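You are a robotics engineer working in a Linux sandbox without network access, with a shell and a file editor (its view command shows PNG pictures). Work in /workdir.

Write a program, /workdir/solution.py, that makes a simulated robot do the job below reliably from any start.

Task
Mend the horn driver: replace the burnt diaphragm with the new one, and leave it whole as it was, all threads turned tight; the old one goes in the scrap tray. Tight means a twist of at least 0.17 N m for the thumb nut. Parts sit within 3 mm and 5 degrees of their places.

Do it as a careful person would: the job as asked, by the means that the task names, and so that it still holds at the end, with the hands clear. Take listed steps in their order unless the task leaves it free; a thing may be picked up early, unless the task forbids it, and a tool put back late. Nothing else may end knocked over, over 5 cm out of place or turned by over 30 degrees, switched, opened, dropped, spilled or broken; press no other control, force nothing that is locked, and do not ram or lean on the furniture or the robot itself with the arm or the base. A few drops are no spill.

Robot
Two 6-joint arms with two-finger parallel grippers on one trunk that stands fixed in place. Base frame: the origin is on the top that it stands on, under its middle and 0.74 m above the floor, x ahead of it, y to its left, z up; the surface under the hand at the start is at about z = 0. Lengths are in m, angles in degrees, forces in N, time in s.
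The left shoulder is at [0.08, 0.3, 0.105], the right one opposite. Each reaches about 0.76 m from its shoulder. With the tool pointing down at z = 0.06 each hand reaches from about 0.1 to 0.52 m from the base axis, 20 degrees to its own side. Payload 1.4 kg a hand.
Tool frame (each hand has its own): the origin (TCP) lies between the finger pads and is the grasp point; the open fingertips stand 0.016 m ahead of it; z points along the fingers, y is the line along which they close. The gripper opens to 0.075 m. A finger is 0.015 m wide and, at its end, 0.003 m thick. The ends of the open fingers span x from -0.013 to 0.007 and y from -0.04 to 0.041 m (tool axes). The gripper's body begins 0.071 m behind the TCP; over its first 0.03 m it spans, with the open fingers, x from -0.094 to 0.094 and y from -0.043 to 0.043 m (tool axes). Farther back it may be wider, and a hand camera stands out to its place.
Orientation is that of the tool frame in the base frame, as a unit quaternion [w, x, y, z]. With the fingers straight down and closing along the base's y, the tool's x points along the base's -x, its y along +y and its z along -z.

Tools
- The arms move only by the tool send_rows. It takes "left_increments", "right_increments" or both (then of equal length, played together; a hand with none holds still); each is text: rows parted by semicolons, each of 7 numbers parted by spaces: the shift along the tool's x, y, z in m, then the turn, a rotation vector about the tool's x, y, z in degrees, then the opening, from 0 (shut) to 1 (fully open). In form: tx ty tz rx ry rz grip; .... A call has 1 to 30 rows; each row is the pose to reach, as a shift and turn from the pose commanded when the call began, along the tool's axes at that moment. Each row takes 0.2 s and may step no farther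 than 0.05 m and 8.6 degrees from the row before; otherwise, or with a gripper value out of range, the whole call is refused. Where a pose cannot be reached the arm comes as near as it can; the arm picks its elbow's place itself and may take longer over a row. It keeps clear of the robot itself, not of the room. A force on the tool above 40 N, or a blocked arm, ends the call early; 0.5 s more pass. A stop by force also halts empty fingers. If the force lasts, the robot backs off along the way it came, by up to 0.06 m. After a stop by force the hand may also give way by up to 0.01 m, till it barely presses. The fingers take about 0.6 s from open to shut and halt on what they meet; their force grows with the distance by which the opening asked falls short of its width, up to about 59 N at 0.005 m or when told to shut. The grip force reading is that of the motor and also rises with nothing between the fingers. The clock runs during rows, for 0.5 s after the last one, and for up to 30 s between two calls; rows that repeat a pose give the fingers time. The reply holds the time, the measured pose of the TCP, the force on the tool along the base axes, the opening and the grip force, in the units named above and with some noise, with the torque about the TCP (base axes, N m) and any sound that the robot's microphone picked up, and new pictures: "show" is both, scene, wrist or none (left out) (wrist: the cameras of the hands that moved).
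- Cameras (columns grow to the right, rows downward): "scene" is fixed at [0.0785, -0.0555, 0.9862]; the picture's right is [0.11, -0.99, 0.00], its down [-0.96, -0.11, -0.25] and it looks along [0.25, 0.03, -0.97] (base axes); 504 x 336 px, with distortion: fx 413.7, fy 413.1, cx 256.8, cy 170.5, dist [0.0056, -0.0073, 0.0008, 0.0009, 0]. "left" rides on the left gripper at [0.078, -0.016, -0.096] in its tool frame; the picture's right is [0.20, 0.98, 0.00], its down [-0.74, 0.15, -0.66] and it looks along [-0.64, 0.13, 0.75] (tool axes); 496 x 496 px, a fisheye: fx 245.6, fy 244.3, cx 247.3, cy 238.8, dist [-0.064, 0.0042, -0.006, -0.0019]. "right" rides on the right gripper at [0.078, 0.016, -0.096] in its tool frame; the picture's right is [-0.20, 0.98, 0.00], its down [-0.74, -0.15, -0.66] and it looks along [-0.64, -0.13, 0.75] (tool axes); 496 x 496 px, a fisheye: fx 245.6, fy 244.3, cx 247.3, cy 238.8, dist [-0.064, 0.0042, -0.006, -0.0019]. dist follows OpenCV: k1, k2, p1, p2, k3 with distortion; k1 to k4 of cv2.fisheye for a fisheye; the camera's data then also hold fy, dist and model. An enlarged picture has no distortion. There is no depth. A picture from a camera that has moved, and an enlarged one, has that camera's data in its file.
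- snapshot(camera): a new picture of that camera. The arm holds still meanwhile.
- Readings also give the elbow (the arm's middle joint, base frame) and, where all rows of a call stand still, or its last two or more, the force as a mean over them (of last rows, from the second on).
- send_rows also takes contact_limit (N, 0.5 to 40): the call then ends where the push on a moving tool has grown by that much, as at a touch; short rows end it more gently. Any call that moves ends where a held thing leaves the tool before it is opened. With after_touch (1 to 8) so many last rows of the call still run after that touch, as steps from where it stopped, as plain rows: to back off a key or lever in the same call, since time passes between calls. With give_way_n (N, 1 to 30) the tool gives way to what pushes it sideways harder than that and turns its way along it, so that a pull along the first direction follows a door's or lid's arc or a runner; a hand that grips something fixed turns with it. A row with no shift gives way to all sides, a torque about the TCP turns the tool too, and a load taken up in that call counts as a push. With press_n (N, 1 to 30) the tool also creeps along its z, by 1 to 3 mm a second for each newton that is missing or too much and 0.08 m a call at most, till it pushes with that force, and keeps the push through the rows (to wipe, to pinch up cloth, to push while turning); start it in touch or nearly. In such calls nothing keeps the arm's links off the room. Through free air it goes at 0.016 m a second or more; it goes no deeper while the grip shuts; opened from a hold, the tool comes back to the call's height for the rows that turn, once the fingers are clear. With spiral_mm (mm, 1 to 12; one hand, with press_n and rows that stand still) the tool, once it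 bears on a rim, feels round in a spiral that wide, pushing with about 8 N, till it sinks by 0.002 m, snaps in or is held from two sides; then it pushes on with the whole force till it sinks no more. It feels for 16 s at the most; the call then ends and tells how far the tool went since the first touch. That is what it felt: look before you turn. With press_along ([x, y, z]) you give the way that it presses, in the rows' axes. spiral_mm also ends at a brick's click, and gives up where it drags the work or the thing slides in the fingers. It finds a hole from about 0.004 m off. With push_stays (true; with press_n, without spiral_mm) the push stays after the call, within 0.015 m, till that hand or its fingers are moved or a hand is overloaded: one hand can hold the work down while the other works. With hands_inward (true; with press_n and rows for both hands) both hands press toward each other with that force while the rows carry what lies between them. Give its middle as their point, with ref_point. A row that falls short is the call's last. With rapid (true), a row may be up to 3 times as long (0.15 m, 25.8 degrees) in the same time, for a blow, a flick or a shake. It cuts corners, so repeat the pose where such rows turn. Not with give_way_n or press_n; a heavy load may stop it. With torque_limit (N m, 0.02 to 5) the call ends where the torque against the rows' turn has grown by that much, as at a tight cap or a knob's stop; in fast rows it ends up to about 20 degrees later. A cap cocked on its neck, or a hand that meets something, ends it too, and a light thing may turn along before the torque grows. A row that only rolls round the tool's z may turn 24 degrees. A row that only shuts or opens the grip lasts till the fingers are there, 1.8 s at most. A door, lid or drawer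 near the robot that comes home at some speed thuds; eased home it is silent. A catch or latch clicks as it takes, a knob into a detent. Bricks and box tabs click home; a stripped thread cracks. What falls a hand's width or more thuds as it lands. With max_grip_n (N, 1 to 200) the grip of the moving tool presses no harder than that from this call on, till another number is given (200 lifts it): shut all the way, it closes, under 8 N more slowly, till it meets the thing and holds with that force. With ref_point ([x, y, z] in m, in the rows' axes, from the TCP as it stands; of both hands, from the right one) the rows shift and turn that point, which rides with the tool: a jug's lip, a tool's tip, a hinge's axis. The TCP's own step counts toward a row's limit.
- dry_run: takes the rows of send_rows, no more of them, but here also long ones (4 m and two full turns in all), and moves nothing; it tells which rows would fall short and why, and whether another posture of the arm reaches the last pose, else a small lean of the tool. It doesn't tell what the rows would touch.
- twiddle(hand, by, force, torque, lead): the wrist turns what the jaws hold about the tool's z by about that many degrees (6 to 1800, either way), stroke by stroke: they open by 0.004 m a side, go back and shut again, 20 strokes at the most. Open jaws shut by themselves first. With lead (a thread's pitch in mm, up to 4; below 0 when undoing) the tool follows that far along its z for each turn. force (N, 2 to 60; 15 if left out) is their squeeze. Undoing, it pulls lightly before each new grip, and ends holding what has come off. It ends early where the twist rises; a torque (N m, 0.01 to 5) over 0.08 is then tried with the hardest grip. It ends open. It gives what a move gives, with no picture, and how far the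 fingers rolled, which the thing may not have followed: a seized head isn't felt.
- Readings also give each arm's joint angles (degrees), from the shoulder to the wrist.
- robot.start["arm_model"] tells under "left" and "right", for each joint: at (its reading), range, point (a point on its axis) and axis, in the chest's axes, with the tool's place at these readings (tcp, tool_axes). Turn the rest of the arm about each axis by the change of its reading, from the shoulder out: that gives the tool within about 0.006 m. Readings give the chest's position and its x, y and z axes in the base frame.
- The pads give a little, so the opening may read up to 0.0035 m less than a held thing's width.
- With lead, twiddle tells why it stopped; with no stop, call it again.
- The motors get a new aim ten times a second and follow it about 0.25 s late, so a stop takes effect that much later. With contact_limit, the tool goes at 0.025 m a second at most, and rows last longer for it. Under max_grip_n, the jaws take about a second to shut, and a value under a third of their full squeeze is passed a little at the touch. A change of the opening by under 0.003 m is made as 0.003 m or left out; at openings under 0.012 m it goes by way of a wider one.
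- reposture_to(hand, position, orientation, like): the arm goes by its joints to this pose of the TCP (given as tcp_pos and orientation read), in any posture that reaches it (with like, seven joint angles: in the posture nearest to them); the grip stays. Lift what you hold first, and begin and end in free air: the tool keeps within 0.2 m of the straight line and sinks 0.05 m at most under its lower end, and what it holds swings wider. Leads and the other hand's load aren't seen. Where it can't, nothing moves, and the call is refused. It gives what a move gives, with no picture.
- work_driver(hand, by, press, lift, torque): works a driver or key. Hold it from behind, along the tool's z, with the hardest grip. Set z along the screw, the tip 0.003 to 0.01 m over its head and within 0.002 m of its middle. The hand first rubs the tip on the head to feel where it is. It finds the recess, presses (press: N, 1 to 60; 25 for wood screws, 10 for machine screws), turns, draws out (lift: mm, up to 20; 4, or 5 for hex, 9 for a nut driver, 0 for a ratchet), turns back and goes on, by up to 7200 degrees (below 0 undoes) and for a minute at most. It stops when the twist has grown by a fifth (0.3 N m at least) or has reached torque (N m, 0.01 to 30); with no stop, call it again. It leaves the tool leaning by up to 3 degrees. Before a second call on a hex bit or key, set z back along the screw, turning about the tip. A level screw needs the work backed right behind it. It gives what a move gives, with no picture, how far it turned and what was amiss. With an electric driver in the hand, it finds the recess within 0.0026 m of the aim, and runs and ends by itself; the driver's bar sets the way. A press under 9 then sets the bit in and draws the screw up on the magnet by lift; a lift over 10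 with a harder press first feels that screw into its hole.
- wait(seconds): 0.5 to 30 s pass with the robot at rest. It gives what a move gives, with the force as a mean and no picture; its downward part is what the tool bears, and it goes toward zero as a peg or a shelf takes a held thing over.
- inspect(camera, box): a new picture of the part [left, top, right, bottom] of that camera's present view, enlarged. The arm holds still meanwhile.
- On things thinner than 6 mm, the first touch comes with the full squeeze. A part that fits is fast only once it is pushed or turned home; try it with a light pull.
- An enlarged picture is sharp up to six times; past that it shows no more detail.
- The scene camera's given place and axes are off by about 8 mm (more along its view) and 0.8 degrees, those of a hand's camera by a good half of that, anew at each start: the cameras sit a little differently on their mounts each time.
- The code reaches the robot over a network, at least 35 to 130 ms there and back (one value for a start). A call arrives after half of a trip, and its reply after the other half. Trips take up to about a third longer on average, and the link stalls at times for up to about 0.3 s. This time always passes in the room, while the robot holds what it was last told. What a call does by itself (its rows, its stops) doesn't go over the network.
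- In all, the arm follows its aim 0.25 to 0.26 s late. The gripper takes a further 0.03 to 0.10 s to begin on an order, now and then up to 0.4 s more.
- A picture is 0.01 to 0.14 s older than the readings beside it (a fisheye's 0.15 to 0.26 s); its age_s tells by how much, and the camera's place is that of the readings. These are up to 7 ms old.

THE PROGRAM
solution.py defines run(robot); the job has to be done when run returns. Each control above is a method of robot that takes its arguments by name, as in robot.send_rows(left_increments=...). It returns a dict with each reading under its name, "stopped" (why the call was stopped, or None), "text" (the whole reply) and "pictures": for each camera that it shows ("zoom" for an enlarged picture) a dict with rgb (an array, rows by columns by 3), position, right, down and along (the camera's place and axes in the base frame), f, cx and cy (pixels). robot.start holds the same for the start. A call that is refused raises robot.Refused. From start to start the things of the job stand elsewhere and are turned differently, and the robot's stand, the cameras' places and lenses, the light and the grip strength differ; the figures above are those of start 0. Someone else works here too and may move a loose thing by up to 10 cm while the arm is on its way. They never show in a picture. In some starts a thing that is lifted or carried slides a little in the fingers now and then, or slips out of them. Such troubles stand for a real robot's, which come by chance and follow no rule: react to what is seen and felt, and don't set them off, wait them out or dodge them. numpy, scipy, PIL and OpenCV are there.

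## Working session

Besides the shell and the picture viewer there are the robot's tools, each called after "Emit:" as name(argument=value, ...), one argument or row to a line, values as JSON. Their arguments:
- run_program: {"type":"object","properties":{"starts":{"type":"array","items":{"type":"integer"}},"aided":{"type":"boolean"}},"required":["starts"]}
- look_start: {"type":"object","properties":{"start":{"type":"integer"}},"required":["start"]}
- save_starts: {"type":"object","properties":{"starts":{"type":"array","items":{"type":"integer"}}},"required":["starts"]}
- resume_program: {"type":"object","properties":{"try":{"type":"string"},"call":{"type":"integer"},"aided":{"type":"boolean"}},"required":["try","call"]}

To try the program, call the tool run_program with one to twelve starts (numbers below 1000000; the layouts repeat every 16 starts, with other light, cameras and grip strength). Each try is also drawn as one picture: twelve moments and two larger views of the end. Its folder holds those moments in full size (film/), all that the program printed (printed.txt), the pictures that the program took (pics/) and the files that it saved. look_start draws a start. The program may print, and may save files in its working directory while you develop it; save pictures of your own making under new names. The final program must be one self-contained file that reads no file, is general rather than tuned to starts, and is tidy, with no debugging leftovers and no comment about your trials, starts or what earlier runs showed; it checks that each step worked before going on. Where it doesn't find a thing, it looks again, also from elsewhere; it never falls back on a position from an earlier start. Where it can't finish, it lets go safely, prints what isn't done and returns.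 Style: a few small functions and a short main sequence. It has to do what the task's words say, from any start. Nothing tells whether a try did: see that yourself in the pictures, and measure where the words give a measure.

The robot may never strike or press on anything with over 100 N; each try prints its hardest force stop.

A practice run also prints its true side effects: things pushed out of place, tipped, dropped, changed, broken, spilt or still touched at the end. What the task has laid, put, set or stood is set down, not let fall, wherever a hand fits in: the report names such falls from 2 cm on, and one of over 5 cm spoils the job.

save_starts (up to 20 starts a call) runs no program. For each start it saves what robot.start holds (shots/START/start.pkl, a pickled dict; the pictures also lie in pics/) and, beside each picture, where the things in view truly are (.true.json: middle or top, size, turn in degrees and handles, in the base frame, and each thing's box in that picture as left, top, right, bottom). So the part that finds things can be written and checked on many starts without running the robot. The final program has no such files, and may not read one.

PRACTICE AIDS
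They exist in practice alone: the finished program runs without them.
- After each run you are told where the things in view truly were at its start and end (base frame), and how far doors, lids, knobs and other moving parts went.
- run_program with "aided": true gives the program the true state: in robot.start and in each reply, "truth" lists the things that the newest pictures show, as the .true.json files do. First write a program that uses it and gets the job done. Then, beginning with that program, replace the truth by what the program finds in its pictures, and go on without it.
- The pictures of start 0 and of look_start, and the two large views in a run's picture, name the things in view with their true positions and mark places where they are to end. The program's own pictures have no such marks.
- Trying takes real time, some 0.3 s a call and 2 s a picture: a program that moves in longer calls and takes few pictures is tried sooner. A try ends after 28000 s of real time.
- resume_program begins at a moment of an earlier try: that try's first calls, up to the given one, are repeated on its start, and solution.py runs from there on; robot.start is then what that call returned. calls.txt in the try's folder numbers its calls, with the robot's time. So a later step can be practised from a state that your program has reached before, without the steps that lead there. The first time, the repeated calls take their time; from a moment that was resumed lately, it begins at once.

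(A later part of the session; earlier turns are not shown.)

View /workdir/v/a.png

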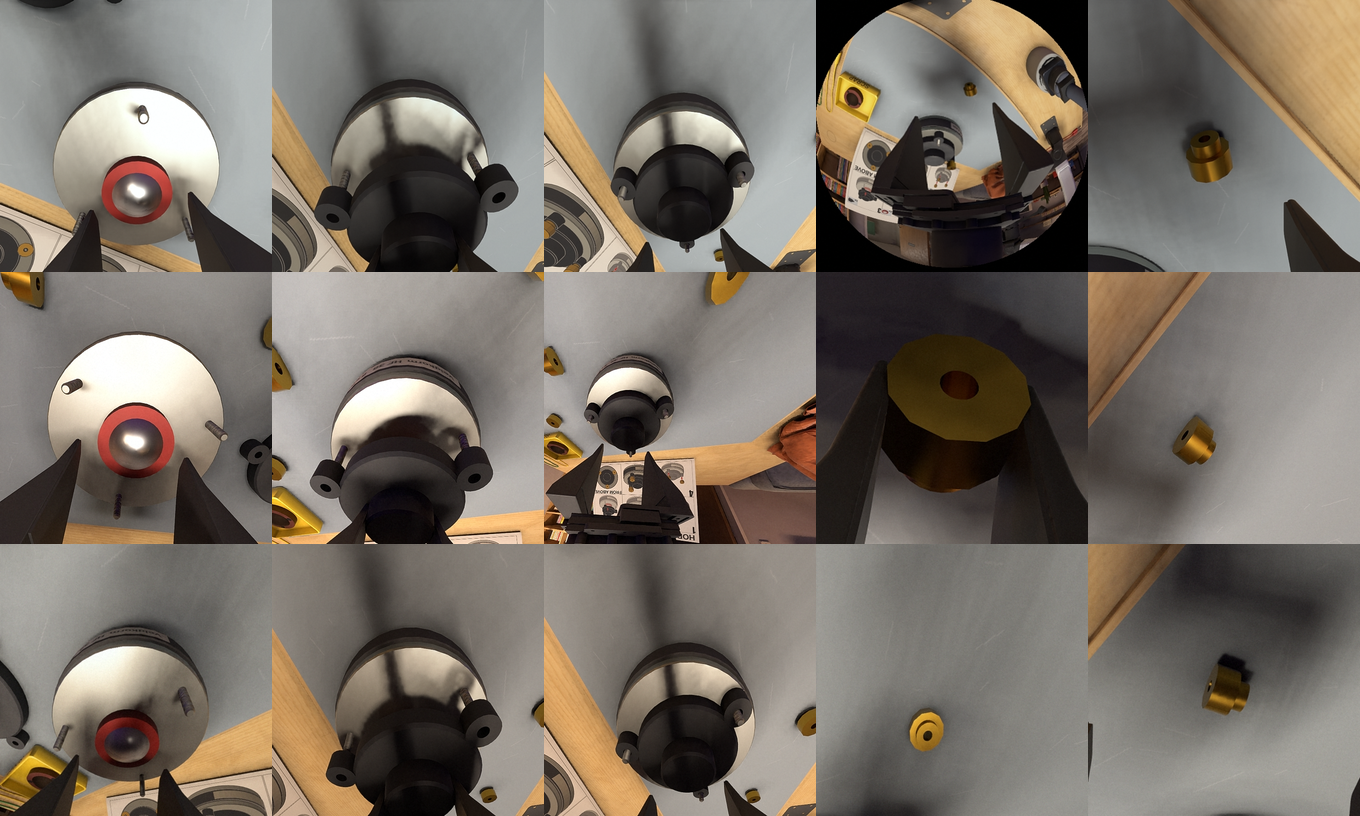

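```bash
cd /workdir; cmp solution.py runs/058_start223/solution.py && echo "identical to the last run"; grep -c -E "open\(|pickle|imwrite|truth" solution.py; tail -16 solution.py
```

```text
identical to the last run
0


def run(robot):
    bench = Bench(robot)
    steps = [('find the driver, the new diaphragm and the tray', survey, None)]
    steps += [(f'take off the {thing.name}', take_off, thing) for thing in (*bench.nuts, bench.cover)]
    steps += [('scrap the burnt diaphragm', scrap, bench.old)]
    steps += [(f'put on the {thing.name}', put_on, thing) for thing in (bench.new, bench.cover)]
    steps += [(f'tighten the {nut.name}', screw_on, nut) for nut in bench.nuts]
    steps += [('see that the burnt diaphragm is still in the tray', scrap, bench.old)]
    with suppress(Mishap):
        while steps:
            attempt(bench, *steps[0][1:])
            steps.pop(0)
    withdraw(bench)
    print('Not done: ' + '; '.join(step[0] for step in steps) if steps else 'The driver is mended.')
```

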